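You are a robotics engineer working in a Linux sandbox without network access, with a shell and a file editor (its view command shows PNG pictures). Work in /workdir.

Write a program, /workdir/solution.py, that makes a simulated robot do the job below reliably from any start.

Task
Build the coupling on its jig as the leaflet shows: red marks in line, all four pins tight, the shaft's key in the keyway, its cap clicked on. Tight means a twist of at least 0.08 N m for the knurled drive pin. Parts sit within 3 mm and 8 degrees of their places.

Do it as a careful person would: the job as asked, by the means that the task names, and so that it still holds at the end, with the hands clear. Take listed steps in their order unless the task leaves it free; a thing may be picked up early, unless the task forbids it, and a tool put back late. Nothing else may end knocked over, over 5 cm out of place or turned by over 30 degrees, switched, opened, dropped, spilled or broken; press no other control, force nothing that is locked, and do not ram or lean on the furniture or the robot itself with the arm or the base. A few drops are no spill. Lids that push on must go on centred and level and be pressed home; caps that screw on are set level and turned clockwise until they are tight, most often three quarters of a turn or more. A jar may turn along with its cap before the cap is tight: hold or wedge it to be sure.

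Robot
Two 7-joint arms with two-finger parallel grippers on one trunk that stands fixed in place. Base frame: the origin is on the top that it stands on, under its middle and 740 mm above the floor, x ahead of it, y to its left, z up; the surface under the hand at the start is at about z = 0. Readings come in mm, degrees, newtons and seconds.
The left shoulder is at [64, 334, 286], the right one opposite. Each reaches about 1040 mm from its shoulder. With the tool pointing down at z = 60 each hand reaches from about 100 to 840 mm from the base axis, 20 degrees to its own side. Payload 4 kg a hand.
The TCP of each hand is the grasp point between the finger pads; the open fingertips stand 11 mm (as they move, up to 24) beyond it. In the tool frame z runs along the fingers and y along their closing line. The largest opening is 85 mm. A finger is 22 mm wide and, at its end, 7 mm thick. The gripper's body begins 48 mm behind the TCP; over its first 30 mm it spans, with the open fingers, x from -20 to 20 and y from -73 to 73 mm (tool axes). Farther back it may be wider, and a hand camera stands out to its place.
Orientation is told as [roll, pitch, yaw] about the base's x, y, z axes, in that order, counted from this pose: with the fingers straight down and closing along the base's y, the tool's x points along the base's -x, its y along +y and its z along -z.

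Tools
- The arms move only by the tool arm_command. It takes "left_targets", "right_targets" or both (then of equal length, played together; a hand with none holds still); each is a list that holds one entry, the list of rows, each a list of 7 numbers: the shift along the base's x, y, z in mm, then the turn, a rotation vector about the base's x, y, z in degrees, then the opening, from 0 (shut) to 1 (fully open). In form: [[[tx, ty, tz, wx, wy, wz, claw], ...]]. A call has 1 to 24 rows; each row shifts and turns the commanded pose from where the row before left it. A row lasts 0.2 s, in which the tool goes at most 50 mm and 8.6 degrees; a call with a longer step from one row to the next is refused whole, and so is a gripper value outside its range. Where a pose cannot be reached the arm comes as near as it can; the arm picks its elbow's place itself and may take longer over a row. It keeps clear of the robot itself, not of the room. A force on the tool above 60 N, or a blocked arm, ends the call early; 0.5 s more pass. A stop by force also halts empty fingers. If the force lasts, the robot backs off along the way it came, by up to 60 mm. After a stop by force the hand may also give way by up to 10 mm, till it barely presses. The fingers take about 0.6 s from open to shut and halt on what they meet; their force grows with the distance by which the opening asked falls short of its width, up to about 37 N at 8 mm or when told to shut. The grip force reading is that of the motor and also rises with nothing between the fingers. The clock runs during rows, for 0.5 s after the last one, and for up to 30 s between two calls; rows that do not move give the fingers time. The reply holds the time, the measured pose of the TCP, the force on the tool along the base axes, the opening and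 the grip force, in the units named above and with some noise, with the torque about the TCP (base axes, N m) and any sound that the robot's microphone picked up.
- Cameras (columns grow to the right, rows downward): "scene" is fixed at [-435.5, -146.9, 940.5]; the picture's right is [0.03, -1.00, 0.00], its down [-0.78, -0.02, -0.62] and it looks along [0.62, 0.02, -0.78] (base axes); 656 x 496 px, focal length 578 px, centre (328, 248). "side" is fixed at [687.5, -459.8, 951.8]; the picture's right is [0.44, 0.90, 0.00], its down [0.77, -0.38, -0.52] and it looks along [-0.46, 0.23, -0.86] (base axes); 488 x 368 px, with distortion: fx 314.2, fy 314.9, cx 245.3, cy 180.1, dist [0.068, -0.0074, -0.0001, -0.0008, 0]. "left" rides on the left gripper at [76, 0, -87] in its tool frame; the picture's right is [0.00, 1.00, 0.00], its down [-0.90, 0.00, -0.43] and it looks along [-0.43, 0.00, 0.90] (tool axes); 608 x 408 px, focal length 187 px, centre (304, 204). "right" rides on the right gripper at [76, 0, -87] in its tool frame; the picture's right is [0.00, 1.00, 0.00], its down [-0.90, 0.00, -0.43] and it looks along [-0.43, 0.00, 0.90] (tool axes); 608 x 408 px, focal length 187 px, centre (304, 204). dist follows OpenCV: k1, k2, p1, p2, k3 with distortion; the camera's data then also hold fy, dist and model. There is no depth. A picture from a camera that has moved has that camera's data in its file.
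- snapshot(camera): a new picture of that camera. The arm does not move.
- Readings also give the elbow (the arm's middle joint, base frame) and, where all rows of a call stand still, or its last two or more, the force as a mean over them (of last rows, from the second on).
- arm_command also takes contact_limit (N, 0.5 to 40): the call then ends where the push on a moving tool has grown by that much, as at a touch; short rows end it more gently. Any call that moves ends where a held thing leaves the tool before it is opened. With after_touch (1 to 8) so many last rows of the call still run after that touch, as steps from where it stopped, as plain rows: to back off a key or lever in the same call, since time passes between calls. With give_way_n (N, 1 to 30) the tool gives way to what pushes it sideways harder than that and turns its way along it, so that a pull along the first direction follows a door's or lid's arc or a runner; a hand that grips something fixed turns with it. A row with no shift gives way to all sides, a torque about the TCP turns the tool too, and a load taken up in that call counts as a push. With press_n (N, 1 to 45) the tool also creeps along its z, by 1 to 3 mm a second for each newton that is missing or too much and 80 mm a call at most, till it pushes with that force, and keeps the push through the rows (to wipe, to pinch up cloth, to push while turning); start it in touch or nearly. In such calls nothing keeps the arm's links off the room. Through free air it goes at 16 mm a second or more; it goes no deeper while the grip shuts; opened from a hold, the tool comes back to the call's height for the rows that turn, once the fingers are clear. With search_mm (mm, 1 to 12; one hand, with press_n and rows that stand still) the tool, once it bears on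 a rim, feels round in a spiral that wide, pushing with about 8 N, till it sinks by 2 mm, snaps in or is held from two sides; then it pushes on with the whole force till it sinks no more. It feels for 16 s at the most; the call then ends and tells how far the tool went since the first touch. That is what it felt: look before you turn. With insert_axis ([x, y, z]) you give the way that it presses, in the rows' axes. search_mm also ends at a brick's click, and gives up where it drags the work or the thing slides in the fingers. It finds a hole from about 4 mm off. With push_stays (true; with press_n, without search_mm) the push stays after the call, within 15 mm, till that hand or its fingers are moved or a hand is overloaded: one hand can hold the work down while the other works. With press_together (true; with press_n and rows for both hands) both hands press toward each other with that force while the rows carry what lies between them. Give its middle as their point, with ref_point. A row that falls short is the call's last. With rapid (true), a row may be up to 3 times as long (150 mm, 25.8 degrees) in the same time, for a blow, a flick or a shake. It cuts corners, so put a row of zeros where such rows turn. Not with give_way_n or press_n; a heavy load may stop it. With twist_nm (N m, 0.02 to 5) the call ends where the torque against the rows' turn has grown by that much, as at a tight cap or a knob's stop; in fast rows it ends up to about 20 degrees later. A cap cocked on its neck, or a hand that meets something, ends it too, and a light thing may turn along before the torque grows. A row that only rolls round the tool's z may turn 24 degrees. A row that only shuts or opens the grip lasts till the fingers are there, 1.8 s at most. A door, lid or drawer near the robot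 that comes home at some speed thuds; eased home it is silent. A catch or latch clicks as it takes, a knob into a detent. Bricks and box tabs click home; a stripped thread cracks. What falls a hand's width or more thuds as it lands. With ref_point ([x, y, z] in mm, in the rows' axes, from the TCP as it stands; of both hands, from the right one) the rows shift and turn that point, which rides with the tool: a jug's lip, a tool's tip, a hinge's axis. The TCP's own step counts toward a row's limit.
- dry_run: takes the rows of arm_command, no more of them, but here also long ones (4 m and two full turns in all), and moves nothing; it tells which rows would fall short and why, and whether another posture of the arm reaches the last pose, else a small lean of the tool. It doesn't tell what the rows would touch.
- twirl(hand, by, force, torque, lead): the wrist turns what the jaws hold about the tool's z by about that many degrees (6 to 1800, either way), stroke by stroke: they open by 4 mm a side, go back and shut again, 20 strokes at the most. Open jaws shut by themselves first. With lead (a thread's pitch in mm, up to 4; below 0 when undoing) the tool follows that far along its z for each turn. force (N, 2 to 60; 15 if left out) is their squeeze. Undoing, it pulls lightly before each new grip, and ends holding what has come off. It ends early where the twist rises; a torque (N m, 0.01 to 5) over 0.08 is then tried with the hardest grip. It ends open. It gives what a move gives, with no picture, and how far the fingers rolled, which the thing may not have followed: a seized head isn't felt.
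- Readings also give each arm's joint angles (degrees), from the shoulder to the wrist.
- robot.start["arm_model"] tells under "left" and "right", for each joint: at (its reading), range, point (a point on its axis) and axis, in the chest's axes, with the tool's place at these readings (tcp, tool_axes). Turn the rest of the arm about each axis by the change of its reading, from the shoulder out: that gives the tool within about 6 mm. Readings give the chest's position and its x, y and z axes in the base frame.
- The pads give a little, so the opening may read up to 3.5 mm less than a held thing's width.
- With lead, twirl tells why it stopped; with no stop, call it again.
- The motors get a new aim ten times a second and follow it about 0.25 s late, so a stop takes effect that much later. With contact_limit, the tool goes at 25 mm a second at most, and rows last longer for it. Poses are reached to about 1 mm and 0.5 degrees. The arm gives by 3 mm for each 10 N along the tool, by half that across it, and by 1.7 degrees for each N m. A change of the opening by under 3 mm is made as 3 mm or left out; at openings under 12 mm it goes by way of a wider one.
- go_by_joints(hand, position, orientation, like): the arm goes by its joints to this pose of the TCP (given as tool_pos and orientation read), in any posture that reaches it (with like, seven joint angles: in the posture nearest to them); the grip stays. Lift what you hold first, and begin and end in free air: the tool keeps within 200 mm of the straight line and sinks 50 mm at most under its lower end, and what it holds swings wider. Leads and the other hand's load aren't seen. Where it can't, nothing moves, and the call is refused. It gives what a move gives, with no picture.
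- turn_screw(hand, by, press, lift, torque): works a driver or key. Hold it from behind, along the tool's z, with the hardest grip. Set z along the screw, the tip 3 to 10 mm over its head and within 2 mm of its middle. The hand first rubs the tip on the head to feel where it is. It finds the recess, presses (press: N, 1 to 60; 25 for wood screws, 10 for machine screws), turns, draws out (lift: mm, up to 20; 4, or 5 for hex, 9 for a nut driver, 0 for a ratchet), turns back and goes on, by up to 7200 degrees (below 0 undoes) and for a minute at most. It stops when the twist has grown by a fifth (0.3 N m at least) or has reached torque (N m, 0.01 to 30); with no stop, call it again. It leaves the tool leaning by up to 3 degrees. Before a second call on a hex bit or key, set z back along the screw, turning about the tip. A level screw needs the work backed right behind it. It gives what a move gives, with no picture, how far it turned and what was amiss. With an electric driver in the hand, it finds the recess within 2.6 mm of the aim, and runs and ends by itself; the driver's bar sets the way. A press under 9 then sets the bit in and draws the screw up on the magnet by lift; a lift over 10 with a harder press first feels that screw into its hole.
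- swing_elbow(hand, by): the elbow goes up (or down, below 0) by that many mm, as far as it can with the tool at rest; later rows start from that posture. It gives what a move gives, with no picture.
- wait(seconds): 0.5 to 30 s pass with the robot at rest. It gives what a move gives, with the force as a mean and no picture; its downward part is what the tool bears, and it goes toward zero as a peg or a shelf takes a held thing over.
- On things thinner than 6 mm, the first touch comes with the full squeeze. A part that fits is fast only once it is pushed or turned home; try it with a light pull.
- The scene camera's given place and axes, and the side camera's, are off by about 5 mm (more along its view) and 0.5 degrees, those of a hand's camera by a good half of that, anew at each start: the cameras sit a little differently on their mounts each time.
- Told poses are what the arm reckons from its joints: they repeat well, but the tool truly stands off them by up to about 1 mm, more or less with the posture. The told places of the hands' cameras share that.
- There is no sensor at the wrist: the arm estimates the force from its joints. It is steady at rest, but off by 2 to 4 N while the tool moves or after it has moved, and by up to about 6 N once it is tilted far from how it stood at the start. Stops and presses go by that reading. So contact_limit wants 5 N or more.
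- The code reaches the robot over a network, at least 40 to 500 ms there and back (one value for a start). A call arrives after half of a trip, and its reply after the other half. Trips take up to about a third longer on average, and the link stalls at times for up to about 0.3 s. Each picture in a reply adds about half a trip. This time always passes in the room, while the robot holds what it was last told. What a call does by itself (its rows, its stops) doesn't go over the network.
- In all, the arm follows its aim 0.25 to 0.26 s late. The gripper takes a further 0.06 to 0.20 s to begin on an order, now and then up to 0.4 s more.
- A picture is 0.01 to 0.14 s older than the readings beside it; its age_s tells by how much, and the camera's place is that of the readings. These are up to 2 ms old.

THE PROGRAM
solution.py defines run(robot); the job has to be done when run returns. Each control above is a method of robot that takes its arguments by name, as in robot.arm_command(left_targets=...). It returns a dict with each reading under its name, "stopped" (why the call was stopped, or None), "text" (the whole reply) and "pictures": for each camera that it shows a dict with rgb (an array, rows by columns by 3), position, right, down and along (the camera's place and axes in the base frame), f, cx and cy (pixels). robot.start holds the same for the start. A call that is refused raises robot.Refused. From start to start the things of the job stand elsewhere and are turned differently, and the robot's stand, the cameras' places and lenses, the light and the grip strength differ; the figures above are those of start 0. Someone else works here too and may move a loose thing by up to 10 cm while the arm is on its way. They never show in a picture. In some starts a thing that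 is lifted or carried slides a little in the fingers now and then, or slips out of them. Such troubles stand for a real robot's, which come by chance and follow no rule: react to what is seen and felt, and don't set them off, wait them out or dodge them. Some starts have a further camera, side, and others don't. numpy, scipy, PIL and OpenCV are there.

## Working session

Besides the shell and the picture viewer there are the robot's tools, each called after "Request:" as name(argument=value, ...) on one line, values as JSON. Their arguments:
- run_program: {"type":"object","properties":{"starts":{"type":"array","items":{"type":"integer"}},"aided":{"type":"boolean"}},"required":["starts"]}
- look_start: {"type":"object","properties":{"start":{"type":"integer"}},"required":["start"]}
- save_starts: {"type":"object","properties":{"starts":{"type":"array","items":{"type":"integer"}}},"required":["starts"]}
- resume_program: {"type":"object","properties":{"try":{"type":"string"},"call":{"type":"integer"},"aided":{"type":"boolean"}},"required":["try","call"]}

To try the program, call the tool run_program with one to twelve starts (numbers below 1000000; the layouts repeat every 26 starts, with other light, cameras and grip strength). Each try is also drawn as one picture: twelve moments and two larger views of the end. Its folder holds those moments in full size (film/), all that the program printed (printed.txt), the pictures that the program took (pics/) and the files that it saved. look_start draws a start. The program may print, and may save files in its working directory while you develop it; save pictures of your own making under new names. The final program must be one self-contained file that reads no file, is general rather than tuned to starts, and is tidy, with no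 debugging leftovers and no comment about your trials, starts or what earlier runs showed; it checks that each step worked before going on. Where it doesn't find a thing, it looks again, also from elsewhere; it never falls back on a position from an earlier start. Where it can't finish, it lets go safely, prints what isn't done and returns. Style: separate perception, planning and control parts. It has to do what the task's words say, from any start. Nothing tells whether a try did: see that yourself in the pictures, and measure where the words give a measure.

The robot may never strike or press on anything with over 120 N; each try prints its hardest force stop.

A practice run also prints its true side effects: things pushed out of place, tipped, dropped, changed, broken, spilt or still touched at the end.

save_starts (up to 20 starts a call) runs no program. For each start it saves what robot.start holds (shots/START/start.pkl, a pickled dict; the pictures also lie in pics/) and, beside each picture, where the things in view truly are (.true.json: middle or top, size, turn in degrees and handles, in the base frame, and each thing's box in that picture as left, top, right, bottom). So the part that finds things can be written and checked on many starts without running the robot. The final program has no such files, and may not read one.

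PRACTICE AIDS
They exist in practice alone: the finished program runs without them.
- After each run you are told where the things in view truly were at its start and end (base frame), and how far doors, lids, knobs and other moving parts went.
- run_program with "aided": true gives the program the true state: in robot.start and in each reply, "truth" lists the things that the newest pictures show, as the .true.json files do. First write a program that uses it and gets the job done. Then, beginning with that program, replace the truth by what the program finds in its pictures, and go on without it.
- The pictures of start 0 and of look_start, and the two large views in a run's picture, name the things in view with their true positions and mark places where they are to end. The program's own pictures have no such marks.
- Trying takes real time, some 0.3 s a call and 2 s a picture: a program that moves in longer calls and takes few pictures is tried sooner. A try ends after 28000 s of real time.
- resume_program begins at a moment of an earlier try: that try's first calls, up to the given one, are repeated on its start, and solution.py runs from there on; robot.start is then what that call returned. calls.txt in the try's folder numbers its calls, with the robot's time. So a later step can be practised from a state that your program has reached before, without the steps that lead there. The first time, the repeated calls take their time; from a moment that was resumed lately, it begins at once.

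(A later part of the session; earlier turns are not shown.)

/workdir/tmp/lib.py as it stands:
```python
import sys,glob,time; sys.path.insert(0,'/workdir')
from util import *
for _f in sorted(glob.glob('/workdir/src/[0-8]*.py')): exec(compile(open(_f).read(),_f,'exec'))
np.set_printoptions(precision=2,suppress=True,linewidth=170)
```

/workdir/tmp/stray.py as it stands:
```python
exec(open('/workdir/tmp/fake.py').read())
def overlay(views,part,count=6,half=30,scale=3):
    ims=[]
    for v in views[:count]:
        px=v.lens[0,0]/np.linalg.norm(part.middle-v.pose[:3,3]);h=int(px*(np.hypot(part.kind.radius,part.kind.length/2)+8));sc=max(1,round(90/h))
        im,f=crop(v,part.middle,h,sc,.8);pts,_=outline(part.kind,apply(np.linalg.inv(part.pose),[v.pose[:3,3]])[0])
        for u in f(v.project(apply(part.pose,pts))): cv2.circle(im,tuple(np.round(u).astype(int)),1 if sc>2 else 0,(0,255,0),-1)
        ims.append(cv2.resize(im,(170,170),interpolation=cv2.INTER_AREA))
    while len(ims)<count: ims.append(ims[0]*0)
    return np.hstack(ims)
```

```bash
cd /workdir && cat tmp/dbg.py tmp/post.py tmp/t45.py tmp/fake.py; ls runs | tail -12
```

```text
import pickle, time, traceback, copy, sys
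np.set_printoptions(precision=1,suppress=True,linewidth=200)
LOG=open('log.txt','w')
def log(*a): print(*a,file=LOG,flush=True)
def note(*a): print(*a);log(*a)
_call=Arms.call;NC=[0];TRUTH=[[]];KEEP=[]
def _logged(self,control,**a):
    side=a.get('hand') or ('left' if 'left_targets' in a else 'right')
    opt={k:v for k,v in a.items() if k not in('left_targets','right_targets','hand','position','orientation','like')}
    try: r=_call(self,control,**a)
    except self.robot.Refused as e: log('  REFUSED',control,e);raise
    NC[0]+=1;extra=[l[:90] for l in r['text'].split('\n') if l and not l.startswith(('left','right','time_s','chest'))]
    log('  ',NC[0],r['time_s'],sys._getframe(2).f_code.co_name,control[:5],side[0],opt or '',*[r[side+'_'+k] for k in('tool_pos','wrist_force','grip_width')+(('orientation','ft_torque') if 'screw_in' in [sys._getframe(i).f_code.co_name for i in range(1,6)] else ())],extra or '')
    return r
Arms.call=_logged
def _look(self,camera):
    r=self.robot.snapshot(camera=camera);NC[0]+=1;TRUTH[0]=r.get('truth',[])
    v=self.view_of(camera,r['pictures'][camera]);v.n=NC[0];log('  ',NC[0],'look',camera,sys._getframe(1).f_code.co_name)
    st=self.planner.station
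    KEEP.append(dict(n=NC[0],width=self.width(camera),by=sys._getframe(1).f_code.co_name,cam=camera,pic={k:(cv2.imencode('.png',np.ascontiguousarray(x[...,:3]))[1].tobytes() if k=='rgb' else x) for k,x in r['pictures'][camera].items()},fix=self.camera_fix.get(camera),tool=self.pose(camera) if camera in SIDES else None,truth=TRUTH[0],
      sph=self.planner.robot_spheres({s:self.spheres(s) for s in SIDES}).astype(np.float32),jig=st.jig,leaflet=st.leaflet,wall=st.wall,parts=[(p.kind.name,p.pose,p.fitted) for p in st.parts]))
    return v
Arms.look=_look
TN={'bush':'bush','spigot':'spigot','spacer':'spacer','flange':'flange','pin':'drive pin','shaft':'keyed shaft','cap':'cap'}
def true_near(kind,p):
    T=[t for t in TRUTH[0] if TN[kind.name] in t['name'] and 'box' not in t['name']]
    return min(T,key=lambda t:np.linalg.norm(t['centre']-p)) if T else None
def against_truth(p):
    t=true_near(p.kind,p.middle)
    return f"err {(p.middle-t['centre']).round(1)} tilt {round(p.tilt)}/{t['tilt']}"+(f" yaw {round(wrap(t['yaw']-90-azimuth_of(p.pose[:3,0])))}" if p.kind.keyed and p.tilt<10 else '') if t else 'no truth'
_see=Eyes.see_coupling;HELD=[None]
def _seec(self,side):
    r=_see(self,side);t,hold=HELD[0];log('     in hand',against_truth(Part(t.part.kind,self.arms.pose(side)@hold)),'base',r[:2,3],round(azimuth_of(r[:3,0]),1));return r
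Eyes.see_coupling=_seec
_gr=Hands.grasp
def _grasp(self,t,g):
    h=_gr(self,t,g);HELD[0]=t,h
    DROP[0]=None
    if RNG[0].random()<INJECT.get(t.part.kind.name,0) and DROPPED[0]<MAXDROPS: DROP[0]=RNG[0].random()**DROPBIAS
    return h
Hands.grasp=_grasp
INJECT={};DROP=[None];RNG=[np.random.default_rng(0)];DROPPED=[0];MAXDROPS=6;DROPBIAS=.5
_ta=Arms._travel_alone
def _travel(self,side,goal,path=None):
    if DROP[0] is None or not len(self.load[side]) or not path: return _ta(self,side,goal,path)
    Q=np.array([self.planner.joints[side],*path]);L=np.r_[0,np.cumsum(np.abs(np.diff(Q,axis=0)).max(1))];x=min(DROP[0]*1.15,1)*L[-1];DROP[0]=None;DROPPED[0]+=1
    for q in [*Q[1:][L[1:]<x],np.array([np.interp(x,L,c) for c in Q.T])]: self._swing(side,q)
    self.set_opening(side,self.width(side)+8);self.call('wait',seconds=1.);self.set_opening(side,0)
    p=Part(HELD[0][0].part.kind,self.pose(side)@HELD[0][1])
    raise Trouble(f'INJECTED drop at {p.middle.round()} tilt {round(p.tilt)} from jig {round(np.linalg.norm((p.middle-self.planner.station.jig[:3,3])[:2]))}')
Arms._travel_alone=_travel
_fs=fit_stray
def fit_stray(views,kind,place,reach,solids):
    t=time.time();s,p=_fs(views,kind,place,reach,solids);log('     stray',kind.name,'at',place,[v.n for v in views],'sure %.2f'%s,p.middle,against_truth(p),'%.0fs'%(time.time()-t));return s,p
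_us=unexplained_spots
def unexplained_spots(*a):
    r=_us(*a);log('     spots',r);return r
def shows_in_seat(views,part,solids,_f=shows_in_seat):
    r=_f(views,part,solids);log('     seat',part.kind.name,'%.2f'%fit_edges(views,part.kind,part.pose,solids,1.0)[0],r,against_truth(part));return r
def refine_part(views,part,solids,_f=refine_part):
    r=_f(views,part,solids)
    if sys._getframe(1).f_code.co_name!='list_parts': log('     refine',part.kind.name,'%.2f'%r,against_truth(part))
    return r
_co=Hands.carry_out
def _carry(self,t,*a):
    lean=lambda T:round(np.degrees(np.arctan2(T[2,0],-T[2,2])))
    log('TRANSFER',t.part.kind.name,t.part.middle,t.pick.side,'stage' if t.seat.on_bench else '',lean(t.pick.poses[0]),lean(t.place.poses[0]),t.width,t.opening,round(t.cost,1),t.pick.joints,t.place.joints)
    return _co(self,t,*a)
Hands.carry_out=_carry
_att=Job.attempt
def _attempt(self,name,*a):
    log('STEP',name,'after call',NC[0]);st=self.station
    pickle.dump(dict(left=len(self.steps),station=(st.jig,st.leaflet,st.wall,[(p.kind.name,p.pose,p.fitted) for p in st.parts],st.surveyed),fix=self.arms.camera_fix,seen=self.eyes.jig_as_seen,rest=self.planner.rest,resting=self.arms.resting,opening=self.arms.opening,
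       start={k:({c:{'position':p['position']} for c,p in v.items()} if k=='pictures' else v) for k,v in self.start.items() if k!='truth'}),open('state_%d.pkl'%NC[0],'wb'))
    return _att(self,name,*a)
Job.attempt=_attempt
_print=print
def print(*a,**k):
    _print(*a,**k)
    if 'file' not in k: _print('>>',*a,file=LOG,flush=True)
def note(*a): print(*a)
RESUME=None
def run(robot):
    RNG[0]=np.random.default_rng(int(robot.start['pictures']['scene']['rgb'].sum()))
    try:
        if RESUME:
            import base64
            S=pickle.loads(base64.b64decode(RESUME[1]));now=robot.start;robot.start=S['start'];job=Job(robot);robot.start=now;st=job.station;NC[0]=RESUME[0]
            st.jig,st.leaflet,st.wall,P,st.surveyed=S['station'];st.parts=[Part([k for k in KINDS if k.name==n][0],p,f) for n,p,f in P]
            job.arms.camera_fix,job.eyes.jig_as_seen,job.planner.rest,job.arms.resting,job.arms.opening=S['fix'],S['seen'],S['rest'],S['resting'],S['opening']
            job.steps=job.steps[-S['left']:];job.start=S['start'];job.arms.call('wait',seconds=0.5)
        else: job=Job(robot);job.start=dict(robot.start)
        job.run()
    except Exception: print(traceback.format_exc())
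    pickle.dump(KEEP,open('keep.pkl','wb'))
_fit=Hands.fit
def postfit(self,t,hold,place):
    _fit(self,t,hold,place)
    self.arms.look(t.side);KEEP[-1]['post']=(t.part.kind.name,t.part.pose,'one')
    if t.part.kind not in (FLANGE,CAP) and len(self.station.fitted(t.part.kind)) in (0,2):
        self.station.parts.append(t.part);n=len(KEEP)
        self.eyes.look_round(self.station.jig[:3,3]+self.station.coupling_top()*UP,110.);self.station.parts.remove(t.part)
        for d in KEEP[n:]: d['post']=(t.part.kind.name,seated_pose(self.eyes.jig_as_seen[d['cam']],t.part.kind,place),'round')
Hands.fit=postfit
exec(open('/workdir/tmp/stray.py').read())
import collections
D=collections.defaultdict(list)
for run in sorted(glob.glob('runs/030_*')):
    K=[d for d in kept(run.split('/')[1]) if 'post' in d];groups=[]
    for d in K:
        if d['post'][2]=='round' and groups and groups[-1][-1]['post'][2]=='round': groups[-1].append(d)
        else: groups.append([d])
    for g in groups:
        name,pose,how=g[0]['post'];kind=KN[name];V=[view_of(d)[0] for d in g];st=view_of(g[0])[1]
        st.parts=[p for p in st.parts if np.linalg.norm(p.pose[:3,3]-pose[:3,3])>3 or p.kind is not kind];S=planner_of(st).known_solids()
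        def rec(tag,kind,pose):
            D[kind.name,how,tag].append((fit_edges(V,kind,pose,S,1.0)[0],run[-2:],g[0]['n']))
        ok=any(np.linalg.norm(t['centre']-Part(kind,pose).middle)<4 for t in g[0]['truth'] if NAMES.get(t['name']) is kind)
        rec(ok,kind,pose)
        st2=Station(st.jig,parts=st.parts+[Part(kind,pose,True)]);S=planner_of(st2).known_solids()
        nxt=kind if st2.free_places(kind) else {BUSH:SPIGOT,SPIGOT:SPACER,SPACER:FLANGE,FLANGE:PIN,PIN:SHAFT,SHAFT:CAP,CAP:None}[kind]
        if nxt:
            for pl in st2.free_places(nxt): rec('neg',nxt,seated_pose(st.jig,nxt,pl))
for k in sorted(D,key=str):
    a=sorted(D[k]);print(k,len(a),[(round(float(s),2),r,n) for s,r,n in (a[:2] if k[2] is True else a[-2:])],'median %.2f'%a[len(a)//2][0])
exec(open('/workdir/tmp/lib.py').read())
JIGS=pickle.load(open('/workdir/tmp/jigs.pkl','rb'))
NAMES={'buffer bush':BUSH,'centring spigot':SPIGOT,'bronze spacer':SPACER,'coupling flange':FLANGE,'keyed shaft':SHAFT,'shaft cap':CAP,'knurled drive pin':PIN}
def true_parts(T,n=None):
    out=[]
    for t in T:
        k=NAMES.get(t['name'])
        if not k: continue
        c=np.array(t['centre'],float)
        if t['tilt']>45:
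            P=lying_pose(k,c,t['yaw'] if n is None else pickle.load(open('/workdir/tmp/ph.pkl','rb'))[n,tuple(c)],90-t['tilt'])
            if t['tilt']==90:P[2,3]=k.radius
        else: P=upright(c-UP*k.length/2,t['yaw']-90)
        out.append(Part(k,P))
    return out
class Fake:
    class Refused(Exception): pass
    def __init__(s,n):
        s.start=load(n);s.r=dict(s.start);s.m={k:ArmModel(s.start,k) for k in SIDES};s.calls=0
    def set(s,side,q):
        T=s.m[side].forward(q);s.r=dict(s.r)
        s.r[side+'_joint angles']=q.tolist();s.r[side+'_tool_pos']=T[:3,3].tolist();s.r[side+'_orientation']=Rotation.from_matrix(T[:3,:3]@TOOL_DOWN).as_euler('xyz',degrees=True).tolist();s.calls+=1
        return s.r
    def go_by_joints(s,hand,position,orientation,like):
        s.r['time_s']+=1.2+np.abs(np.subtract(like,s.r[hand+'_joint angles'])).max()/20
        return s.set(hand,np.array(like))
def world(n):
    R=Fake(n);st=Station();st.jig,st.leaflet=JIGS[n];st.wall=528.
    pl=Planner(R.start,st);ar=Arms(R,pl);pl.choose_rest();return R,st,pl,ar
DATA={0:'007',14:'007',3:'008',6:'008',9:'008',17:'008',22:'008',24:'008'}
def data(n):
    out,jig,leaf,wall,fix,T=pickle.load(open(f'/workdir/runs/{DATA[n]}_start{n}/out.pkl','rb'))
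    st=Station(jig,leaf,wall);V=[]
    for tag,cam,pic,sph,q in out:
        v=View(cam,pic,sph);v.pose=v.told@fix.get(cam,np.eye(4));v.hide_block(planner_of(st).leaflet(5.));v.tag=tag;V.append(v)
    return st,V,T
def crop(v,X,half=36,scale=4,g=.7):
    u=v.project(np.array([X],float))[0];M=np.array([[1/scale,0,u[0]-half],[0,1/scale,u[1]-half]])
    im=cv2.warpAffine(v.rgb,M,(2*half*scale,2*half*scale),flags=cv2.INTER_CUBIC|cv2.WARP_INVERSE_MAP)
    return gamma(np.clip(im,0,255),g).copy(),lambda P:(P-(u-half))*scale
def data2(n):
    st,V,T=data(n)
    import os
    f=f'/workdir/tmp/fix{n}.pkl'
    if not os.path.exists(f): pickle.dump({side:calibrate_camera([v for v in V if v.tag=='survey' and v.name==side][:7],st.jig)[0] for side in SIDES},open(f,'wb'))
    F=pickle.load(open(f,'rb'))
    for v in V: v.pose=v.told@F.get(v.name,np.eye(4))
    return st,V,T
KN={k.name:k for k in KINDS}
def kept(run):
    out=[]
    for d in pickle.load(open(f'/workdir/runs/{run}/keep.pkl','rb')):
        d['pic']['rgb']=cv2.imdecode(np.frombuffer(d['pic']['rgb'],np.uint8),1);out.append(d)
    return out
def view_of(d):
    v=View(d['cam'],d['pic'],d['sph'].astype(float))
    if d['fix'] is not None: v.pose=v.told@d['fix']
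    st=Station(d['jig'],d['leaflet'],d['wall'],[Part(KN[n],p,f) for n,p,f in d['parts']])
    if st.leaflet is not None: v.hide_block(planner_of(st).leaflet(5.))
    return v,st
def draw(im,v,P,col=(0,255,0),sc=1,closed=True):
    cv2.polylines(im,[np.round(((v.project(np.array(P,float))+.5)*sc-.5)*8).astype(np.int32)],closed,col,1,cv2.LINE_AA,3)

def planner_of(st):
    pl=Planner.__new__(Planner);pl.station=st;return pl
026_start35
026_start38
026_start46
027_start46
028_start17
029_start46
030_start29
030_start33
030_start39
030_start43
030_start46
030_start48
```

```bash
cd /workdir && grep -n "STEP put in the shaft" -A 70 runs/030_start43/log.txt | cut -c1-230; cat src/55_grasp.py
```

```text
755:STEP put in the shaft, key in the keyway after call 667
756-   668 2173.4 <genexpr> go_by r  [322.3, 199.2, 134.5] [1.2, 1.2, -1.7] 26.0 
757-   669 look right confirm
758-     refine shaft 0.47 err [0.1 1.5 0. ] tilt 0/0 yaw -74
759-     refine shaft 0.42 err [-0.2  1.6  0. ] tilt 0/0 yaw -74
760-     refine shaft 0.13 err [ 14.2 -99.6   0. ] tilt 0/0 yaw -74
761-     refine shaft 0.15 err [  -3.9 -105.9    0. ] tilt 0/0 yaw -74
762-     refine shaft 0.16 err [ -7.1 -62.8   0. ] tilt 0/0 yaw -74
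763-   670 2177.6 <genexpr> go_by r  [312.3, 230.2, 135.2] [5.2, 0.6, -1.9] 26.5 
764-   671 look right confirm
765-     refine shaft 0.77 err [-0.6  1.8  0. ] tilt 0/0 yaw -74
766-   672 2182.2 <genexpr> go_by r  [273.0, 235.8, 134.8] [4.3, -1.3, -0.5] 26.0 
767-   673 look right confirm
768-     refine shaft 0.49 err [0.1 2.3 0. ] tilt 0/0 yaw -74
769-     refine shaft 0.54 err [0.1 2.4 0. ] tilt 0/0 yaw -74
770-     refine shaft 0.15 err [-108.    32.1    0. ] tilt 0/0 yaw -74
771-   674 2187.1 <genexpr> go_by r  [258.7, 200.5, 134.5] [3.1, 1.1, -1.2] 26.0 
772-   675 look right confirm
773-     refine shaft 0.63 err [0.1 1.5 0. ] tilt 0/0 yaw -74
774-   676 2201.2 <genexpr> go_by r  [290.2, 174.7, 134.5] [1.2, 1.3, -1.0] 26.0 
775-   677 look right confirm
776-     refine shaft 0.58 err [0.4 1.6 0. ] tilt 0/0 yaw -74
777-TRANSFER shaft [290.4 207.6  38. ] right  0 0 20.0 40.0 1.4 [66.7 45.7  0.  69.9  0.  64.4 29.3] [ 73.   29.3   0.   89.4   0.   61.3 -80.7]
778-   678 2205.1 set_opening arm_c r  [290.3, 174.7, 134.6] [3.1, 1.4, 0.2] 40.3 
779-   679 2214.6 <genexpr> go_by r  [290.3, 207.8, 134.5] [3.0, 0.2, -1.0] 39.9 
780-   680 look right confirm
781-     refine shaft 0.68 err [-0.3  1.6  0. ] tilt 0/0 yaw 3
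782-   681 2216.5 move arm_c r  [289.6, 206.9, 104.4] [2.8, 0.0, -0.7] 39.9 
783-   682 2217.8 move arm_c r  [289.6, 208.6, 104.7] [3.0, 0.2, -1.5] 39.9 
784-   683 2220.3 move arm_c r {'contact_limit': 7.0} [289.5, 207.2, 73.7] [1.9, 2.4, -0.9] 39.9 
785-   684 2221.6 move arm_c r  [290.0, 207.9, 74.7] [1.2, -0.5, -1.3] 39.9 
786-   685 2223.1 set_opening arm_c r  [290.1, 207.9, 74.7] [1.3, -0.3, -1.1] 19.5 
787-   686 2230.2 move arm_c r  [290.3, 207.6, 94.7] [3.3, 2.0, -3.9] 19.5 
788-   687 2235.7 <genexpr> go_by r  [359.6, 122.6, 95.9] [1.4, 2.3, 1.0] 19.9 
789-   688 2237.2 <genexpr> go_by r  [257.3, 136.5, 192.7] [1.3, -0.6, -4.9] 19.9 
790-   689 2238.4 <genexpr> go_by r  [202.8, 127.8, 193.1] [4.2, 0.2, -2.7] 19.9 
791-   690 2239.3 <genexpr> go_by r  [200.1, 130.7, 192.4] [4.5, 1.9, -2.4] 19.9 
792-   691 look right see_coupling
793-     in hand err [-14.1  -0.4  18.7] tilt 0/24 yaw 10 base [199.6 131. ] 177.8
794-   692 2241.0 move arm_c r {'contact_limit': 7.0} [199.8, 130.7, 191.9] [3.6, 0.6, -4.3] 19.9 ['stopped in row 3 (right hand): the force on the tool changed by as much as was asked; the ']
795-   693 2242.6 move arm_c r {'contact_limit': 11.0} [198.8, 131.5, 190.2] [1.5, 1.0, -5.3] 19.5 ['stopped in row 4 (right hand): the force on the tool changed by as much as was asked; the ']
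796-   694 2265.9 insert arm_c r {'press_n': 9.0, 'insert_axis': [0, 0, -1], 'search_mm': 5.0} [203.2, 135.7, 134.3] [0.0, 4.0, 2.9] 19.5 ['the right tool went since the first touch: [2.0, 5.4, -6.9]']
797-   695 2268.0 set_opening arm_c r  [203.1, 135.6, 134.2] [1.7, 3.0, -3.3] 28.3 
798-   696 2269.7 move arm_c r  [203.3, 134.5, 181.4] [1.8, 0.8, -3.2] 28.3 
799-   697 look right postfit
800-   698 2272.5 <genexpr> go_by r  [228.4, 130.9, 262.8] [2.8, -0.9, -2.6] 28.3 
801-   699 look right look_from
802-   700 2277.5 <genexpr> go_by r  [200.1, 159.1, 262.4] [2.6, 0.1, -2.6] 28.3 
803-   701 look right look_from
804-   702 2282.6 <genexpr> go_by r  [171.6, 130.2, 262.1] [3.9, 0.9, -2.7] 28.3 
805-   703 look right look_from
806-   704 2296.1 <genexpr> go_by r  [200.2, 102.3, 262.7] [2.8, 1.6, -1.6] 28.3 
807-   705 look right look_from
808-STEP click on the cap after call 705
809-TRANSFER cap [58.  70.5  9. ] right stage -24 -24 25.0 45.0 4.9 [ 74.1  51.2 -25.8  80.6  15.1  76.2 -19.5] [51.3 44.9  0.  97.9 -6.4 60.7 -9.5]
810-   706 2300.1 set_opening arm_c r  [200.3, 102.2, 262.6] [3.0, 1.6, -1.5] 45.1 
811-   707 2307.8 <genexpr> go_by r  [62.0, 100.7, 85.5] [3.2, 0.7, -1.4] 45.1 
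812-   708 look right confirm
813-     refine cap 0.69 err [0.1 0.8 0. ] tilt 0/0
814-   709 2309.7 move arm_c r  [59.0, 89.9, 57.9] [3.8, -0.3, -2.1] 45.1 
815-   710 2312.1 move arm_c r {'contact_limit': 7.0} [58.6, 77.5, 30.4] [4.2, 0.0, -1.3] 45.1 
816-   711 2313.3 move arm_c r  [58.0, 78.6, 30.4] [4.0, -1.4, -3.8] 45.1 
817-   712 2314.9 set_opening arm_c r  [57.9, 78.5, 30.4] [4.1, -1.3, -3.7] 24.8 
818-   713 2329.2 move arm_c r  [57.7, 78.2, 51.2] [4.0, 0.3, -1.4] 24.8 
819-   714 2330.7 <genexpr> go_by r  [59.8, 84.4, 143.0] [2.5, -2.7, -3.0] 24.8 
820-   715 2332.8 <genexpr> go_by r  [355.0, -38.0, 142.4] [4.1, -0.1, -3.2] 24.8 
821-   716 2334.8 <genexpr> go_by r  [263.5, -25.7, 50.2] [2.5, 2.0, -0.1] 24.8 
822-   717 2336.3 move arm_c r {'contact_limit': 7.0} [265.0, -26.1, 42.7] [2.3, 0.1, -0.6] 24.8 
823-   718 2338.8 move arm_c r {'contact_limit': 6.0} [263.9, -26.1, 30.5] [2.7, -0.6, -2.4] 24.8 
824-   719 2340.1 set_opening arm_c r  [264.0, -26.1, 30.4] [2.3, -0.5, -2.6] 34.0 
825-   720 2341.8 move arm_c r  [280.3, -13.2, 75.8] [4.4, 1.0, -2.8] 34.0 


@dataclass
class Grip:
    """One way of holding a part, with the tool poses that hold it so."""
    poses: np.ndarray
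    width: float
    cost: float
    firm: bool = True  # good enough to fit the part with


@dataclass
class Transfer:
    part: Part
    seat: Seat
    pick: Reach  # the look, two poses on the way in, the grasp open and shut, two poses on the way up
    place: Reach  # the hover, half way down, the release, two poses on the way out
    start: np.ndarray  # the part's pose that this was planned for
    width: float
    opening: float
    cost: float

    @property
    def side(self):
        return self.pick.side

    @property
    def end(self):
        """The part's pose when the hand lets go of it."""
        return self.place.poses[2] @ np.linalg.inv(self.pick.poses[4]) @ self.start


LOOK_DISTANCE = 60.0
HOVER_HEIGHT = 16.0
LIFT_HEIGHT = 20.0
RELEASE_PLAY = 9.0


def pad_poses(point, depth, width, headings, lean):
    """Tool poses with level jaws that reach so deep below a point, the pads bearing there as broadly as they can."""
    sine, cosine = abs(np.sin(np.radians(lean))), np.cos(np.radians(lean))
    aside = max(0.0, FINGER_HALF_WIDTH - depth / max(2 * sine, 1e-6))
    back = (depth - (FINGER_HALF_WIDTH - aside) * sine) / cosine
    poses = tool_pose((0, 0, 0), np.asarray(headings, float), lean)
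    poses[:, :3, 3] = point - apply(poses, [(-np.sign(lean) * aside, 0.0, fingertip_reach(width) - back)])[:, 0]
    return poses


def standing_grips(part):
    """From above, round whichever end is up; last, aslant and so shallow that the part can be laid down."""
    kind, inverted = part.kind, part.tilt > 90.0
    frame = (part.reversed() if inverted else part).pose
    depth = min(kind.grip_depth / 2, 12.0)
    along = kind.length - kind.grip_depth + depth
    width = 2 * kind.radius_at(kind.length - along if inverted else along)
    headings = np.arange(0.0, 360.0, 7.5)
    grips = [Grip(frame @ pad_poses(along * UP, depth, width, headings, lean), width, abs(lean) / 8)
             for lean in (0, 12, -12, 25, -24, 38, -38, 50, 62)]
    if kind.length > kind.radius:
        aslant = pad_poses((max(kind.length - 11.0, 18.5), 0, 0), kind.radius - 2.0, width, [180], 45)
        grips.append(Grip(frame @ upright((0, 0, 0), headings) @ make_pose(axes=spin(1, -90.0)) @ aslant, width, 8.0))
    return [grip for grip in grips if grip.width < FULL_OPENING]


def lying_grips(part):
    """Across the part near its top end; then, only to bring it into the open, elsewhere along it or by its ends."""
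    kind, axis = part.kind, part.pose[:3, 2]
    level = make_pose(part.point(0.0), spin(2, azimuth_of(axis)) @ spin(1, part.tilt - 90.0))
    depth, top = min(kind.radius - 2.0, 10.5), max(kind.length - 11.0, 13.5)
    stances = [(0.0, 180, 45), (0.2, 180, 35), (0.5, 180, 55), (0.6, 180, 22), (0.8, 0, -18), (1.0, 0, 0), (1.6, 180, 0),
               (2.0, 0, 22), (2.0, 180, -18), (2.5, 0, 45), (3.0, 0, 60)]
    places = [(0.0, top, depth), (1.0, top + 5.0, depth - 2.0), (2.0, top + 11.0, depth - 2.0)]
    if kind.length > 40.0:
        places += [(2.5, 18.0, 3.0), (3.0, 8.0, 3.0), (3.5, 0.0, 3.0)]
    grips = []
    for place_cost, along, reach in places:
        width = 2 * kind.radius_at(along + FINGER_HALF_WIDTH - 4.0)
        grips += [Grip(level @ pad_poses((along, 0, 0), reach, width, [heading], lean), width, place_cost + cost, place_cost < 1.5)
                  for cost, heading, lean in stances]
    for aside, lean in grid([0, -4, 4, -7, 7], [0, 15, -15, 30, 45]):
        poses = pad_poses((kind.length / 2, aside, 0), 3.0 + abs(lean) / 15, kind.length, [90, -90], lean)
        if abs(aside) < 5.0 or lean == 0:
            grips += [Grip(level @ pose[None], kind.length, 2.0 + abs(aside) / 5 + abs(lean) / 20, False) for pose in poses]
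    return [grip for grip in grips if grip.width < FULL_OPENING]


def grips_for(part):
    return lying_grips(part) if part.lying else standing_grips(part)


def seated_poses(seat, kind, hold):
    """All poses that count as that seat. A part that is to lie is rolled so that the hand is above it."""
    part = Part(kind, shifted(seat.pose, seat.short * UP))
    if part.lying:
        part.pose = part.pose @ upright((0, 0, 0), -azimuth_of(-hold[2, :3]))
    turns = np.arange(-seat.freedom, seat.freedom + 1.0, 15.0)
    return slid(part.pose, grid([0], [0], turns), upright(part.middle))


class TransferPlanner:
    """Chooses the arm, the grip and the postures that take a part to a seat."""

    PLAYS = ((20.0, 0.0), (12.0, 0.5), (7.0, 1.5), (4.5, 3.0))  # how much wider than the part the jaws open, and its cost
    AWKWARD = 6.5  # a transfer that costs more is better done in two

    def __init__(self, planner):
        self.planner, self.station = planner, planner.station
        self.failed_grasps = []
        self.known_picks = {}

    def lift_of(self, part):
        """The shift that takes a part clear of what it lies in or against, and out from under the jig's flange."""
        spheres = part_spheres(part.kind, part.pose)
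        outward = (spheres[:, :3] - self.station.jig[:3, 3]) * (1, 1, 0)
        under = FLANGE_RADIUS + 8.0 + spheres[:, 3] - np.linalg.norm(outward, axis=1)
        aside = max(under.max(), 0.0) * unit(outward[under.argmax()]) * (part.middle[2] < JIG_TOP - 15.0)
        shifts = aside + (LIFT_HEIGHT + np.arange(0.0, 70.0, 5.0))[:, None] * UP
        gaps = least_gap(self.planner.bench_solids([part]), spheres[:, :3] + shifts[:, None], spheres[:, 3])
        return shifts[np.argmax(gaps > -2.0)]

    def picks(self, side, part, grip, opening):
        key = side, grip.poses.tobytes(), opening
        if key not in self.known_picks:
            lift = self.lift_of(part)
            poses = np.stack([*(backed_off(grip.poses, d) for d in (LOOK_DISTANCE, 30.0, 12.0, 0.0)), grip.poses,
                              shifted(grip.poses, lift), shifted(grip.poses, lift + 30.0 * UP)], 1)
            spheres = [hand_spheres(opening)] * 4 + [hand_spheres(grip.width)] * 3
            costs = 4.0 * ramp(np.abs(grip.poses[:, :3, 1] @ part.pose[:3, 0]), 0.25, 0.7) * (part.kind is SHAFT and not part.lying)
            for failed in self.failed_grasps:
                alike = np.abs((grip.poses[:, :3, :3] * failed[:3, :3]).sum(1)).min(-1) > 0.9
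                costs += 4.0 * alike * (np.linalg.norm(grip.poses[:, :3, 3] - failed[:3, 3], axis=-1) < 8.0)
            self.known_picks[key] = self.planner.reach(side, poses, spheres, self.planner.bench_solids([part]), costs, limit=60)
        return self.known_picks[key]

    def places(self, side, part, seat, tools, hold, width, origins):
        hover = seat.entry - seat.short + (LIFT_HEIGHT if seat.on_bench else HOVER_HEIGHT)
        poses = np.stack([shifted(tools, hover * UP), shifted(tools, hover / 2 * UP), tools,
                          backed_off(tools, 20.0), backed_off(tools, 50.0)], 1)
        loaded = np.vstack([hand_spheres(width), part_spheres(part.kind, hold)])
        spheres = [loaded, hand_spheres(width)] + [hand_spheres(width + RELEASE_PLAY)] * 3
        return self.planner.reach(side, poses, spheres, self.planner.bench_solids([part]), 0.0, 60, origins)

    def options(self, part, seat):
        """The transfers in one grip, as a stream in the order of the grips' costs."""
        steepest = 13.0 if not (part.lying or seat.on_bench) else 85.0
        trials = [(grip.cost + cost, grip, play) for grip in grips_for(part)
                  for play, cost in self.PLAYS if grip.firm or Part(part.kind, seat.pose).lying or not part.lying]
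        for cost, grip, play in sorted(trials, key=lambda trial: trial[0]):
            holds = np.linalg.inv(grip.poses) @ part.pose
            tool = seated_poses(seat, part.kind, holds[0])[0] @ np.linalg.inv(holds[0])
            if -tool[2, 2] > np.cos(np.radians(steepest)):
                opening = min(grip.width + play, FULL_OPENING)
                yield cost, [Transfer(part, seat, pick, place, part.pose, grip.width, opening, cost + pick.cost + place.cost)
                             for side in SIDES for pick, place in self._paired(side, part, seat, grip, opening, holds)]

    def _paired(self, side, part, seat, grip, opening, holds):
        picks = self.picks(side, part, grip, opening)
        if not picks:
            return []
        hold = holds[picks[0].index]
        targets = seated_poses(seat, part.kind, hold)
        if len(targets) > 1:
            places = self.places(side, part, seat, targets @ np.linalg.inv(hold), hold, grip.width, picks[0].joints)
            return [(picks[0], place) for place in places[:1]]
        tools = targets[0] @ np.linalg.inv(holds[[pick.index for pick in picks]])
        places = self.places(side, part, seat, tools, hold, grip.width, [pick.joints for pick in picks])
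        return [(picks[place.index], place) for place in places]

    def direct(self, part, seat):
        """The best transfer in one grip, or None."""
        best = None
        for cost, transfers in self.options(part, seat):
            best = cheapest([best, *transfers])
            if best and best.cost < cost + 2.4:
                break
        return best

    def free_spots(self, part):
        """Clear places on the bench, those that suit both arms first."""
        planner, jig = self.planner, self.station.jig
        spots = apply(jig, grid(np.arange(-200, 201, 20), np.arange(-400, 401, 20), [0]))
        solids = planner.bench_solids([part]) + planner.furniture() + MAST
        room = least_gap(solids, spots[:, None] + 5 * UP, np.zeros(1), 200.0) - max(part.kind.radius, 25.0)
        spans = np.array([np.linalg.norm(spots - model.base, axis=1) for model in planner.models.values()])
        costs = (((spans - 470) / 200) ** 4).sum(0) + 3 * np.maximum(0, 1 - room / 60) ** 2
        costs += np.linalg.norm(spots - part.middle, axis=1) / 300.0
        chosen = []
        for k in np.argsort(costs):
            if room[k] > 15 and spans[:, k].min() > 150 and all(np.linalg.norm(spots[k] - s) > 70 for s in chosen):
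                chosen.append(spots[k])
        return chosen[:10]

    def cost_after(self, first, seat):
        """What it would cost to take a part on to a seat from where a transfer leaves it."""
        first.part.pose = first.end
        second = self.direct(first.part, seat)
        first.part.pose = first.start
        return second.cost if second else np.inf

    def staged(self, part, seat, most):
        """A transfer to a spot on the bench from which the part goes to its seat, each costing less than most; or None."""
        for spot in self.free_spots(part):
            first = self.direct(part, Seat(resting_pose(part.kind, spot, 0.0), on_bench=True))
            if first and first.cost < most and self.cost_after(first, seat) < most:
                return first
        return None

    def laid_down(self, part):
        """A transfer that lays the part on its side in the open, in such a way that it can be stood up there; or None."""
        for spot in self.free_spots(part):
            stand = Seat(resting_pose(part.kind, spot, 0.0), on_bench=True)
            for turn in (0.0, 90.0, -90.0, 180.0):
                pose = lying_pose(part.kind, spot + part.kind.radius * UP, azimuth_of(spot - self.station.jig[:3, 3]) + turn)
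                first = self.direct(part, Seat(pose, freedom=30.0, on_bench=True))
                if first and np.isfinite(self.cost_after(first, stand)):
                    return first
        return None

    def either_end(self, part, plan):
        """What a plan gives for the part, or for it end for end where that makes no difference."""
        transfer = plan(part)
        if part.kind.reversible and part.lying and (transfer is None or transfer.cost > self.AWKWARD):
            part.pose = part.reversed().pose
            transfer = cheapest([transfer, plan(part)])
            part.pose = transfer.start if transfer else part.pose
        return transfer

    def hemmed_in(self, part):
        """Whether the hand would find no room at the part once the flange and the pins are on the jig."""
        station, listed = self.station, self.station.parts
        station.parts = [Part(kind, seat_on(station.jig, kind, place).pose) for kind in (FLANGE, PIN)
                         for place in station.free_places(kind)]
        self.known_picks = {}
        room = any(self.picks(side, part, grip, grip.width + 12.0) for grip in grips_for(part) for side in SIDES)
        station.parts, self.known_picks = listed, {}
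        return not room

    def choose(self, parts, seat, ready):
        """How one of the parts gets to the seat, or at least nearer to it; None if there is no way."""
        self.known_picks = {}
        strays = [part for part in parts if not ready(part)]
        best = cheapest(self.direct(part, seat) for part in parts if ready(part))
        if best and best.cost < self.AWKWARD and not strays:
            return best
        most = best.cost - 2.0 if best and not strays else np.inf
        plans = [(part, lambda p: self.staged(p, seat, most)) for part in strays or parts]
        plans += [(part, self.laid_down) for part in strays if part.kind not in (FLANGE, PIN)]
        return next(filter(None, (self.either_end(part, plan) for part, plan in plans)), best)


def cheapest(ways):
    return min(filter(None, ways), key=lambda way: way.cost, default=None)
```

```bash
cd /workdir && cat src/50_plan.py src/52_path.py; cat tmp/stray.py | head -40
```

```text
def part_solids(part, margin=2.0):
    if 6.0 < part.tilt < 174.0 and part.kind.length > part.kind.radius:
        return [Rod(part.point(z0 + min(r, (z1 - z0) / 2) / 2), part.point(z1 - min(r, (z1 - z0) / 2) / 2), r, margin)
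                for r, z0, z1 in part.kind.profile]
    rise = np.sin(np.radians(part.tilt))
    return [Post(part.middle, r, max(part.point(z0)[2], part.point(z1)[2]) + r * rise, margin) for r, z0, z1 in part.kind.profile]


def part_spheres(kind, in_hand):
    """Spheres in the tool frame that cover a held part."""
    spheres = []
    for radius, z0, z1 in kind.profile:
        if radius > z1 - z0:
            spheres += [(*p, 9.0) for r in (radius - 7, radius / 2) for p in circle(r, (z0 + z1) / 2, int(r / 2.5) + 3)]
        else:
            spheres += [(0, 0, z, radius + 1) for z in np.linspace(z0 + radius / 2, z1 - radius / 2, 4)]
    spheres = np.array(spheres, float)
    return np.column_stack([apply(in_hand, spheres[:, :3]), spheres[:, 3]])


@dataclass
class Reach:
    """One way for an arm to do something: the tool poses in turn, and the posture at the first."""
    side: str
    poses: np.ndarray
    joints: np.ndarray
    cost: float
    index: int


class Planner:
    """Finds postures and paths that keep clear of the room, the parts and the robot itself."""

    POSTURES = grid([0, -20, 20, -42, 42, -65, 65], [0, 1], [0, 1])
    FOLDS = ((-28, 100), (-20, 90), (-10, 80), (8, 72))  # shoulder and elbow angles that keep the hand high and near
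    ROOMY = 20.0  # a gap beyond this is as good as any

    def __init__(self, start, station):
        self.station = station
        self.models = {side: ArmModel(start, side) for side in SIDES}
        self.joints = {side: np.array(start[f"{side}_joint angles"], float) for side in SIDES}
        self.camera_place = {side: apply(np.linalg.inv(self.models[side].forward(self.joints[side])),
                                         [start["pictures"][side]["position"]])[0] for side in SIDES}
        self.rest = {}
        self.random = np.random.default_rng(0)

    # ---- obstacles

    def leaflet(self, margin):
        width, depth, height = LEAFLET
        slope = unit([height, 0, depth])
        return Block(self.station.leaflet, [(*slope, slope[0] * depth / 2), (-1, 0, 0, depth / 2), (0, 0, 1, height),
                                            (0, 0, -1, 0), (0, 1, 0, width / 2), (0, -1, 0, width / 2)], margin)

    def furniture(self):
        station = self.station
        return [self.leaflet(12.0), Block(station.jig, [(1, 0, 0, -station.wall)], 40.0),
                Block(station.jig, [(1, 0, 0, STOCK_DEPTH - station.wall), (0, 0, 1, STOCK_HEIGHT)], 10.0)]

    def known_solids(self, without=()):
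        jig = self.station.jig
        solids = [Post(jig[:3, 3], FLANGE_RADIUS, JIG_TOP, 1.0)]
        solids += [Block.box(jig @ upright((x, y, 0)), *size, 1.5) for x, y, *size in (JIG_PLATE, *RACKS)]
        return solids + [s for part in self.station.parts if part not in without for s in part_solids(part)]

    def bench_solids(self, without=()):
        """What is known to stand on the bench, and the room that parts still to be found may take up."""
        unknown = [HEADROOM, Post(self.station.jig[:3, 3], FLANGE_RADIUS, self.station.coupling_top() + 25.0, 4.0)]
        return self.known_solids(without) + ([] if self.station.surveyed else unknown)

    def arm_solids(self, side, joints):
        model = self.models[side]
        frames = model.frames(joints)
        rods = [Rod(a, b, r, SELF_MARGIN) for (a, b), r in zip(model.links(frames), model.link_radii)]
        wrist, palm, left, right = apply(frames[-1] @ model.tool, [(0, 0, -300), (25, 0, -130), (0, 45, -20), (0, -45, -20)])
        return rods + [Rod(wrist, palm, 55, SELF_MARGIN), Rod(palm, left, 60, SELF_MARGIN), Rod(palm, right, 60, SELF_MARGIN),
                       Rod(palm, palm, 90, SELF_MARGIN)]

    def large_solids(self, side, other_at_rest=True):
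        other = other_side(side)
        joints = self.rest[other] if other_at_rest and other in self.rest else self.joints[other]
        return self.furniture() + MAST + self.arm_solids(other, joints)

    def robot_spheres(self, hands):
        """Spheres that cover the whole robot as it stands, to tell what it hides in a picture."""
        pole = MAST[2]
        spheres = [(*p, 24) for p in np.linspace(pole.a, pole.b, 30)] + [(0, 0, 12, 52), (0, 0, 60, 45)]
        spheres += [(*p, 16) for p in grid(np.linspace(-92, 68, 9), [-19, 0, 19], [103])]
        for side, model in self.models.items():
            frames, hand = model.frames(self.joints[side]), hands[side]
            spheres += [(*p, r) for ends, r in zip(model.links(frames), model.link_radii) for p in np.linspace(*ends, 8)]
            spheres += list(np.column_stack([apply(frames[-1] @ model.tool, hand[:, :3]), hand[:, 3]]))
        return np.array(spheres)

    # ---- gaps

    def hand_gap(self, poses, spheres, solids):
        centres = apply(poses, spheres[:, :3])
        return least_gap(solids, centres, spheres[:, 3])

    def limb_gap(self, side, joints, spheres, large):
        """The gap of the arm's links to large things, and of its hand to its own links."""
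        model = self.models[side]
        frames = model.frames(joints)
        ends = model.links(frames)
        shares = np.linspace(0, 1, 4)[:, None]
        centres = ends[..., 2:, None, 0, :] * (1 - shares) + ends[..., 2:, None, 1, :] * shares
        radii = np.repeat(model.link_radii[2:], len(shares))
        centres = centres.reshape(joints.shape[:-1] + (len(radii), 3))
        gap = np.minimum(least_gap(large, centres, radii), (centres[..., 2] - radii).min(-1) - 80.0)
        hand = apply(frames[-1] @ model.tool, spheres[:, :3])
        for k in range(4):
            own = segment_gap(hand, ends[..., k, None, 0, :], ends[..., k, None, 1, :]) - spheres[:, 3]
            gap = np.minimum(gap, own.min(-1) - model.link_radii[k] - SELF_MARGIN)
        return gap

    # ---- postures

    def reach(self, side, poses, spheres, solids, costs=0.0, limit=40, carried_from=None):
        """Ways to pass the tool poses of each row (n x k x 4 x 4) in one posture, the best first.

        spheres holds the hand's spheres for each of the k poses; carried_from, the postures that a load comes from."""
        model, large = self.models[side], self.large_solids(side)
        wrists = poses[..., :3, 3] - model.hand * poses[..., :3, 2]
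        span = np.linalg.norm(wrists - model.shoulder, axis=-1)
        rows = np.flatnonzero(((span > 245) & (span < model.upper + model.fore - 4)).all(-1))
        costs = np.broadcast_to(costs, len(poses))
        origins = np.broadcast_to(self.joints[side] if carried_from is None else carried_from, (len(poses), 7))
        toll = 1 / 250 if carried_from is None else 1 / 60
        gaps = np.full((len(solids + large) + 1, len(rows)), self.ROOMY)
        for k in reversed(range(poses.shape[1])):
            centres = apply(poses[rows, k], spheres[k][:, :3])
            gaps = np.minimum(gaps, each_gap([FLOOR, *solids, *large], centres, spheres[k][:, 3], self.ROOMY))
            rows, gaps = rows[gaps.min(0) >= 0], gaps[:, gaps.min(0) >= 0]
        costs = costs[rows] + ((1 - gaps[1:] / self.ROOMY) ** 4 + ramp(gaps[1:], 3.0, 0.0)).sum(0)
        order = np.argsort(costs, kind="stable")
        found = []
        for first in range(0, len(order), 60):
            batch = order[first:first + 60]
            joints, cost = self._postures(side, poses[rows[batch]], spheres[-1], large, origins[rows[batch]], toll)
            found += [Reach(side, poses[rows[b]], q, c + costs[b], rows[b])
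                      for b, q, c in zip(batch, joints, cost) if np.isfinite(c)]
            if len(found) >= limit:
                break
        return sorted(found, key=lambda way: way.cost)

    def _postures(self, side, poses, spheres, large, origins, toll):
        model, count = self.models[side], len(self.POSTURES)
        options = np.tile(self.POSTURES, (len(poses), 1))
        row = np.repeat(np.arange(len(poses)), count)
        first, ok = model.inverse(poses[row, 0], *options.T)
        cost = (options[:, 0] / 45) ** 2 + 0.5 * options[:, 1] + 0.3 * options[:, 2]
        cost += toll * np.abs((first - origins[row]) * [1, 1, 1, 1, 1, 1, 0.5]).max(-1)
        alive = np.flatnonzero(ok)
        joints = first[alive]
        for k in range(poses.shape[1]):
            if k:
                joints, ok = model.follow(joints, poses[row[alive], k])
                alive, joints = alive[ok], joints[ok]
            room = np.minimum(model.joint_room(joints) + 4.0 * (joints[:, 3] > 130), np.abs(joints[:, 5]) - 6.0)
            room = np.minimum(room, np.minimum(joints[:, 3] - 6.0, model.joint_room(joints) * 3))
            alive, joints, room = alive[room > 6], joints[room > 6], room[room > 6]
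            gap = self.limb_gap(side, joints, spheres, large)
            cost[alive] += (np.maximum(0, 1 - room / 25) ** 2 * 2 + np.maximum(0, 1 - gap / 40) ** 2 * 2) / poses.shape[1]
            alive, joints = alive[gap >= 0], joints[gap >= 0]
        total = np.full(len(row), np.inf)
        total[alive] = cost[alive]
        best = total.reshape(-1, count).argmin(-1) + count * np.arange(len(poses))
        return first[best], total[best]

    def viewpoint(self, side, target, aim, spheres, heading=None, lean=0.0):
        """The best pose from which the target lies at the aim, a point of the tool frame; or None."""
        options = grid(np.arange(0, 360, 15), np.arange(-45, 61, 15))
        poses = tool_pose((0, 0, 0), *options.T)
        poses[:, :3, 3] = target - apply(poses, [aim])[:, 0]
        costs = ((options[:, 1] - lean) / 20) ** 2
        if heading is not None:
            costs += (wrap(options[:, 0] - heading) / 30) ** 2
        eyes = apply(poses, [self.camera_place[side]])
        lines = eyes + np.linspace(0, 0.95, 12)[:, None] * (target - eyes)
        blockers = [self.leaflet(12.0), *MAST, *(Post(m.base, 47, 330, 10.0) for m in self.models.values())]
        costs += 6.0 * (least_gap(blockers, lines, np.zeros(12)) < -5)
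        ways = self.reach(side, poses[:, None], [spheres], self.bench_solids() + [HEADROOM], costs, limit=12)
        return ways[0] if ways else None

    def choose_rest(self):
        """For each arm a high, folded posture that it can swing to and that points away from the work."""
        spheres, large = hand_spheres(FULL_OPENING), self.furniture() + MAST
        for side, model in self.models.items():
            swings = np.arange(-160, 161, 5.0)
            joints = np.array([[[swing, lean, 0, bend, 0, 100, 0] for swing in swings]
                               for lean, bend in self.FOLDS]) * model.signs
            tool = model.forward(joints)
            gap = np.minimum(self.limb_gap(side, joints, spheres, large), self.hand_gap(tool, spheres, large))
            blocked = np.cumsum(gap < self.ROOMY, axis=1)
            now = np.argmin(np.abs(joints[0, :, 0] - self.joints[side][0]))
            free = (blocked == blocked[:, now, None]) & (gap >= self.ROOMY)
            elbow = model.links(model.frames(joints))[..., 4, 0, :]
            intrusion = sum(np.exp(-np.linalg.norm((point - busy)[..., :2], axis=-1) / 200)
                            for point in (tool[..., :3, 3], elbow)
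                            for busy in (self.station.jig[:3, 3], self.models[other_side(side)].base))
            score = 10 * free + gap / 400 - intrusion - np.abs(swings - swings[now]) / 1500
            self.rest[side] = joints[np.unravel_index(np.argmax(score), score.shape)]


class PathSearch:
    """Finds straight joint moves that lead an arm to a posture. A load is kept low and away from the jig where that can be done."""

    STOP_COST = 20.0  # a stop on the way counts as so many degrees of joint motion
    LEG_HEIGHTS = (14.0, 14.0, 14.0, 25.0, 42.0, 60.0, 80.0, 105.0)

    def __init__(self, planner, side, start, goal, hand, load, clearance):
        self.planner, self.side, self.model = planner, side, planner.models[side]
        self.ends = np.array([start, goal])
        self.load, self.spheres, self.clearance = load, np.vstack([hand, load]), clearance
        self.large = planner.large_solids(side, other_at_rest=False)
        self.solids = planner.bench_solids() + self.large + [FLOOR]
        self.end_tools = self.model.forward(self.ends)
        self.end_gaps = np.minimum(self._gaps(self.ends, self.end_tools), 10.0)

    def find(self):
        """The postures to go to in turn, or None."""
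        if not len(self.load) and np.isfinite(self._leg_costs(self.ends[:1], self.ends[1:])[0]):
            return self._in_short_legs(self.ends)
        for spread, count, lowered in ((12.0, 80, 600), (25.0, 200, 150), (45.0, 400, 0)):
            vias = [self._scattered(count, spread), *map(self._withdrawn, self.ends)]
            if len(self.load) and lowered:
                vias.append(self._lowered(lowered, 4.0 * spread))
            vias = np.vstack(vias)
            vias = vias[(self.model.joint_room(vias) > 6) & (np.abs(vias[:, 5]) > 12) & (vias[:, 3] > 15)]
            route = self._cheapest_route(np.vstack([self.ends, vias[self._clear(vias)]]))
            if route is not None:
                return self._in_short_legs(route)
        return None

    def _gaps(self, joints, tools):
        """For each posture the hand's gap to each solid, and last the gap of the arm's links."""
        gaps = each_gap(self.solids, apply(tools, self.spheres[:, :3]), self.spheres[:, 3], self.clearance + 10.0)
        return np.stack([*gaps, self.planner.limb_gap(self.side, joints, self.spheres, self.large)], -1)

    def _clear(self, joints):
        """Whether postures keep the clearance; near its ends a path needs no more from a solid than these have."""
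        tools = self.model.forward(joints)
        away = np.linalg.norm(tools[..., None, :3, 3] - self.end_tools[:, :3, 3], axis=-1)
        needed = np.minimum(self.clearance, (self.end_gaps - 3.0 + 0.12 * away[..., None]).min(-2))
        return (self._gaps(joints, tools) >= needed).all(-1) & (tools[..., 2, 2] < -0.05)

    def _load_place(self, tools):
        """Where the load's middle is over the bench, with the height of its lowest point."""
        centres = apply(tools, self.load[:, :3])
        return np.concatenate([centres[..., :2].mean(-2), (centres[..., 2:] - self.load[:, 3:]).min(-2)], -1)

    def _hazard(self, joints):
        """How bad it would be if the load fell from each posture; 1 for an empty hand."""
        if not len(self.load):
            return np.ones(joints.shape[:-1])
        place = self._load_place(self.model.forward(joints))
        from_jig = np.linalg.norm(place[..., :2] - self.planner.station.jig[:2, 3], axis=-1)
        return np.maximum(place[..., 2] / 15.0, 1.0) + 5.0 * ramp(from_jig, 130.0, 60.0)

    def _lengths(self, a, b):
        shifts = self.model.forward(a)[..., :3, 3] - self.model.forward(b)[..., :3, 3]
        return self.STOP_COST + np.abs(a - b).max(-1) + 0.2 * np.linalg.norm(shifts, axis=-1)

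    def _leg_costs(self, a, b):
        ok = np.ones(len(a), bool)
        steps = np.abs((b - a) * [1, 1, 1, 1, 0.6, 0.6, 0.3]).max(-1) / 1.0 + 2
        for most in (5, 15, 400):
            if ok.any():
                ok[ok] = self._clear(np.linspace(a[ok], b[ok], int(min(most, steps[ok].max())))).all(0)
        return np.where(ok, self._lengths(a, b) * self._hazard(np.linspace(a, b, 7)).mean(0), np.inf)

    def _cheapest_route(self, nodes):
        """Searches on guessed costs, and works out the true ones only for the legs that look best."""
        hazard = self._hazard(nodes)
        costs = self._lengths(nodes[:, None], nodes[None]) * (hazard[:, None] + hazard) / 2
        known = np.eye(len(nodes), dtype=bool)
        for turn in range(40):
            if turn == 39:
                costs[~known] = np.inf
            (outward, inward), (_, onward) = dijkstra(costs, indices=[0, 1], return_predecessors=True)
            if not np.isfinite(inward[0]):
                return None
            route = [0]
            while route[-1] != 1:
                route.append(onward[route[-1]])
            if known[route[:-1], route[1:]].all():
                return nodes[route]
            through = np.where(known, np.inf, outward[:, None] + costs + inward)
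            a, b = np.unravel_index(np.argsort(through, axis=None)[:60], through.shape)
            costs[a, b] = costs[b, a] = self._leg_costs(nodes[a], nodes[b])
            known[a, b] = known[b, a] = True

    def _between(self, count):
        shares = self.planner.random.choice([0.0, 0.25, 0.5, 0.75, 1.0, 1.0], (count, 1))
        return shares, self.ends[0] + shares * (self.ends[1] - self.ends[0])

    def _scattered(self, count, spread):
        _, joints = self._between(count)
        return joints + self.planner.random.normal(0, spread, joints.shape) * [1, 0.7, 0.7, 0.7, 0.5, 0.7, 0.5]

    def _lowered(self, count, spread):
        """Postures about the direct way that hold the load a little over the bench or over what stands on it."""
        random, (first, last) = self.planner.random, self._load_place(self.end_tools)
        shares, joints = self._between(count)
        places = first + np.clip(shares + random.normal(0, 0.3, shares.shape), 0, 1) * (last - first)
        places += random.normal(0, 1, places.shape) * spread * random.choice([0.1, 1.0, 1.7], shares.shape)
        places[:, 2] = random.choice([*self.LEG_HEIGHTS, first[2], last[2], last[2]], len(places))
        tools = self.model.forward(joints)
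        for share in (0.5, 1.0):
            joints, ok = self.model.follow(joints, shifted(tools, share * (places - self._load_place(tools))))
        return joints[ok]

    def _withdrawn(self, joints):
        """Postures near this one with the tool raised or the arm folded."""
        postures = [[joints[0], lean, 0, bend, 0, np.copysign(100, joints[5]), joints[6]] for lean, bend in Planner.FOLDS]
        pose = self.model.forward(joints)
        for height in (25, 50, 75, 100, 150, 200, 250, 300):
            joints, ok = self.model.follow(joints, shifted(pose, height * UP))
            postures += [joints] if ok else []
        return np.array(postures)

    def _in_short_legs(self, postures):
        """Splits legs until each keeps near its chord, as go_by_joints demands."""
        legs = []
        for a, b in zip(postures, postures[1:]):
            places = self.model.forward(np.linspace(a, b, 13))[:, :3, 3]
            sink = places[[0, -1], 2].min() - places[:, 2].min()
            if sink > 25 or segment_gap(places, places[0], places[-1]).max() > 110:
                legs += self._in_short_legs([a, (a + b) / 2, b])
            elif np.abs(b - a).max() > 0.2:
                legs.append(b)
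        return legs
exec(open('/workdir/tmp/fake.py').read())
def overlay(views,part,count=6,half=30,scale=3):
    ims=[]
    for v in views[:count]:
        px=v.lens[0,0]/np.linalg.norm(part.middle-v.pose[:3,3]);h=int(px*(np.hypot(part.kind.radius,part.kind.length/2)+8));sc=max(1,round(90/h))
        im,f=crop(v,part.middle,h,sc,.8);pts,_=outline(part.kind,apply(np.linalg.inv(part.pose),[v.pose[:3,3]])[0])
        for u in f(v.project(apply(part.pose,pts))): cv2.circle(im,tuple(np.round(u).astype(int)),1 if sc>2 else 0,(0,255,0),-1)
        ims.append(cv2.resize(im,(170,170),interpolation=cv2.INTER_AREA))
    while len(ims)<count: ims.append(ims[0]*0)
    return np.hstack(ims)
```

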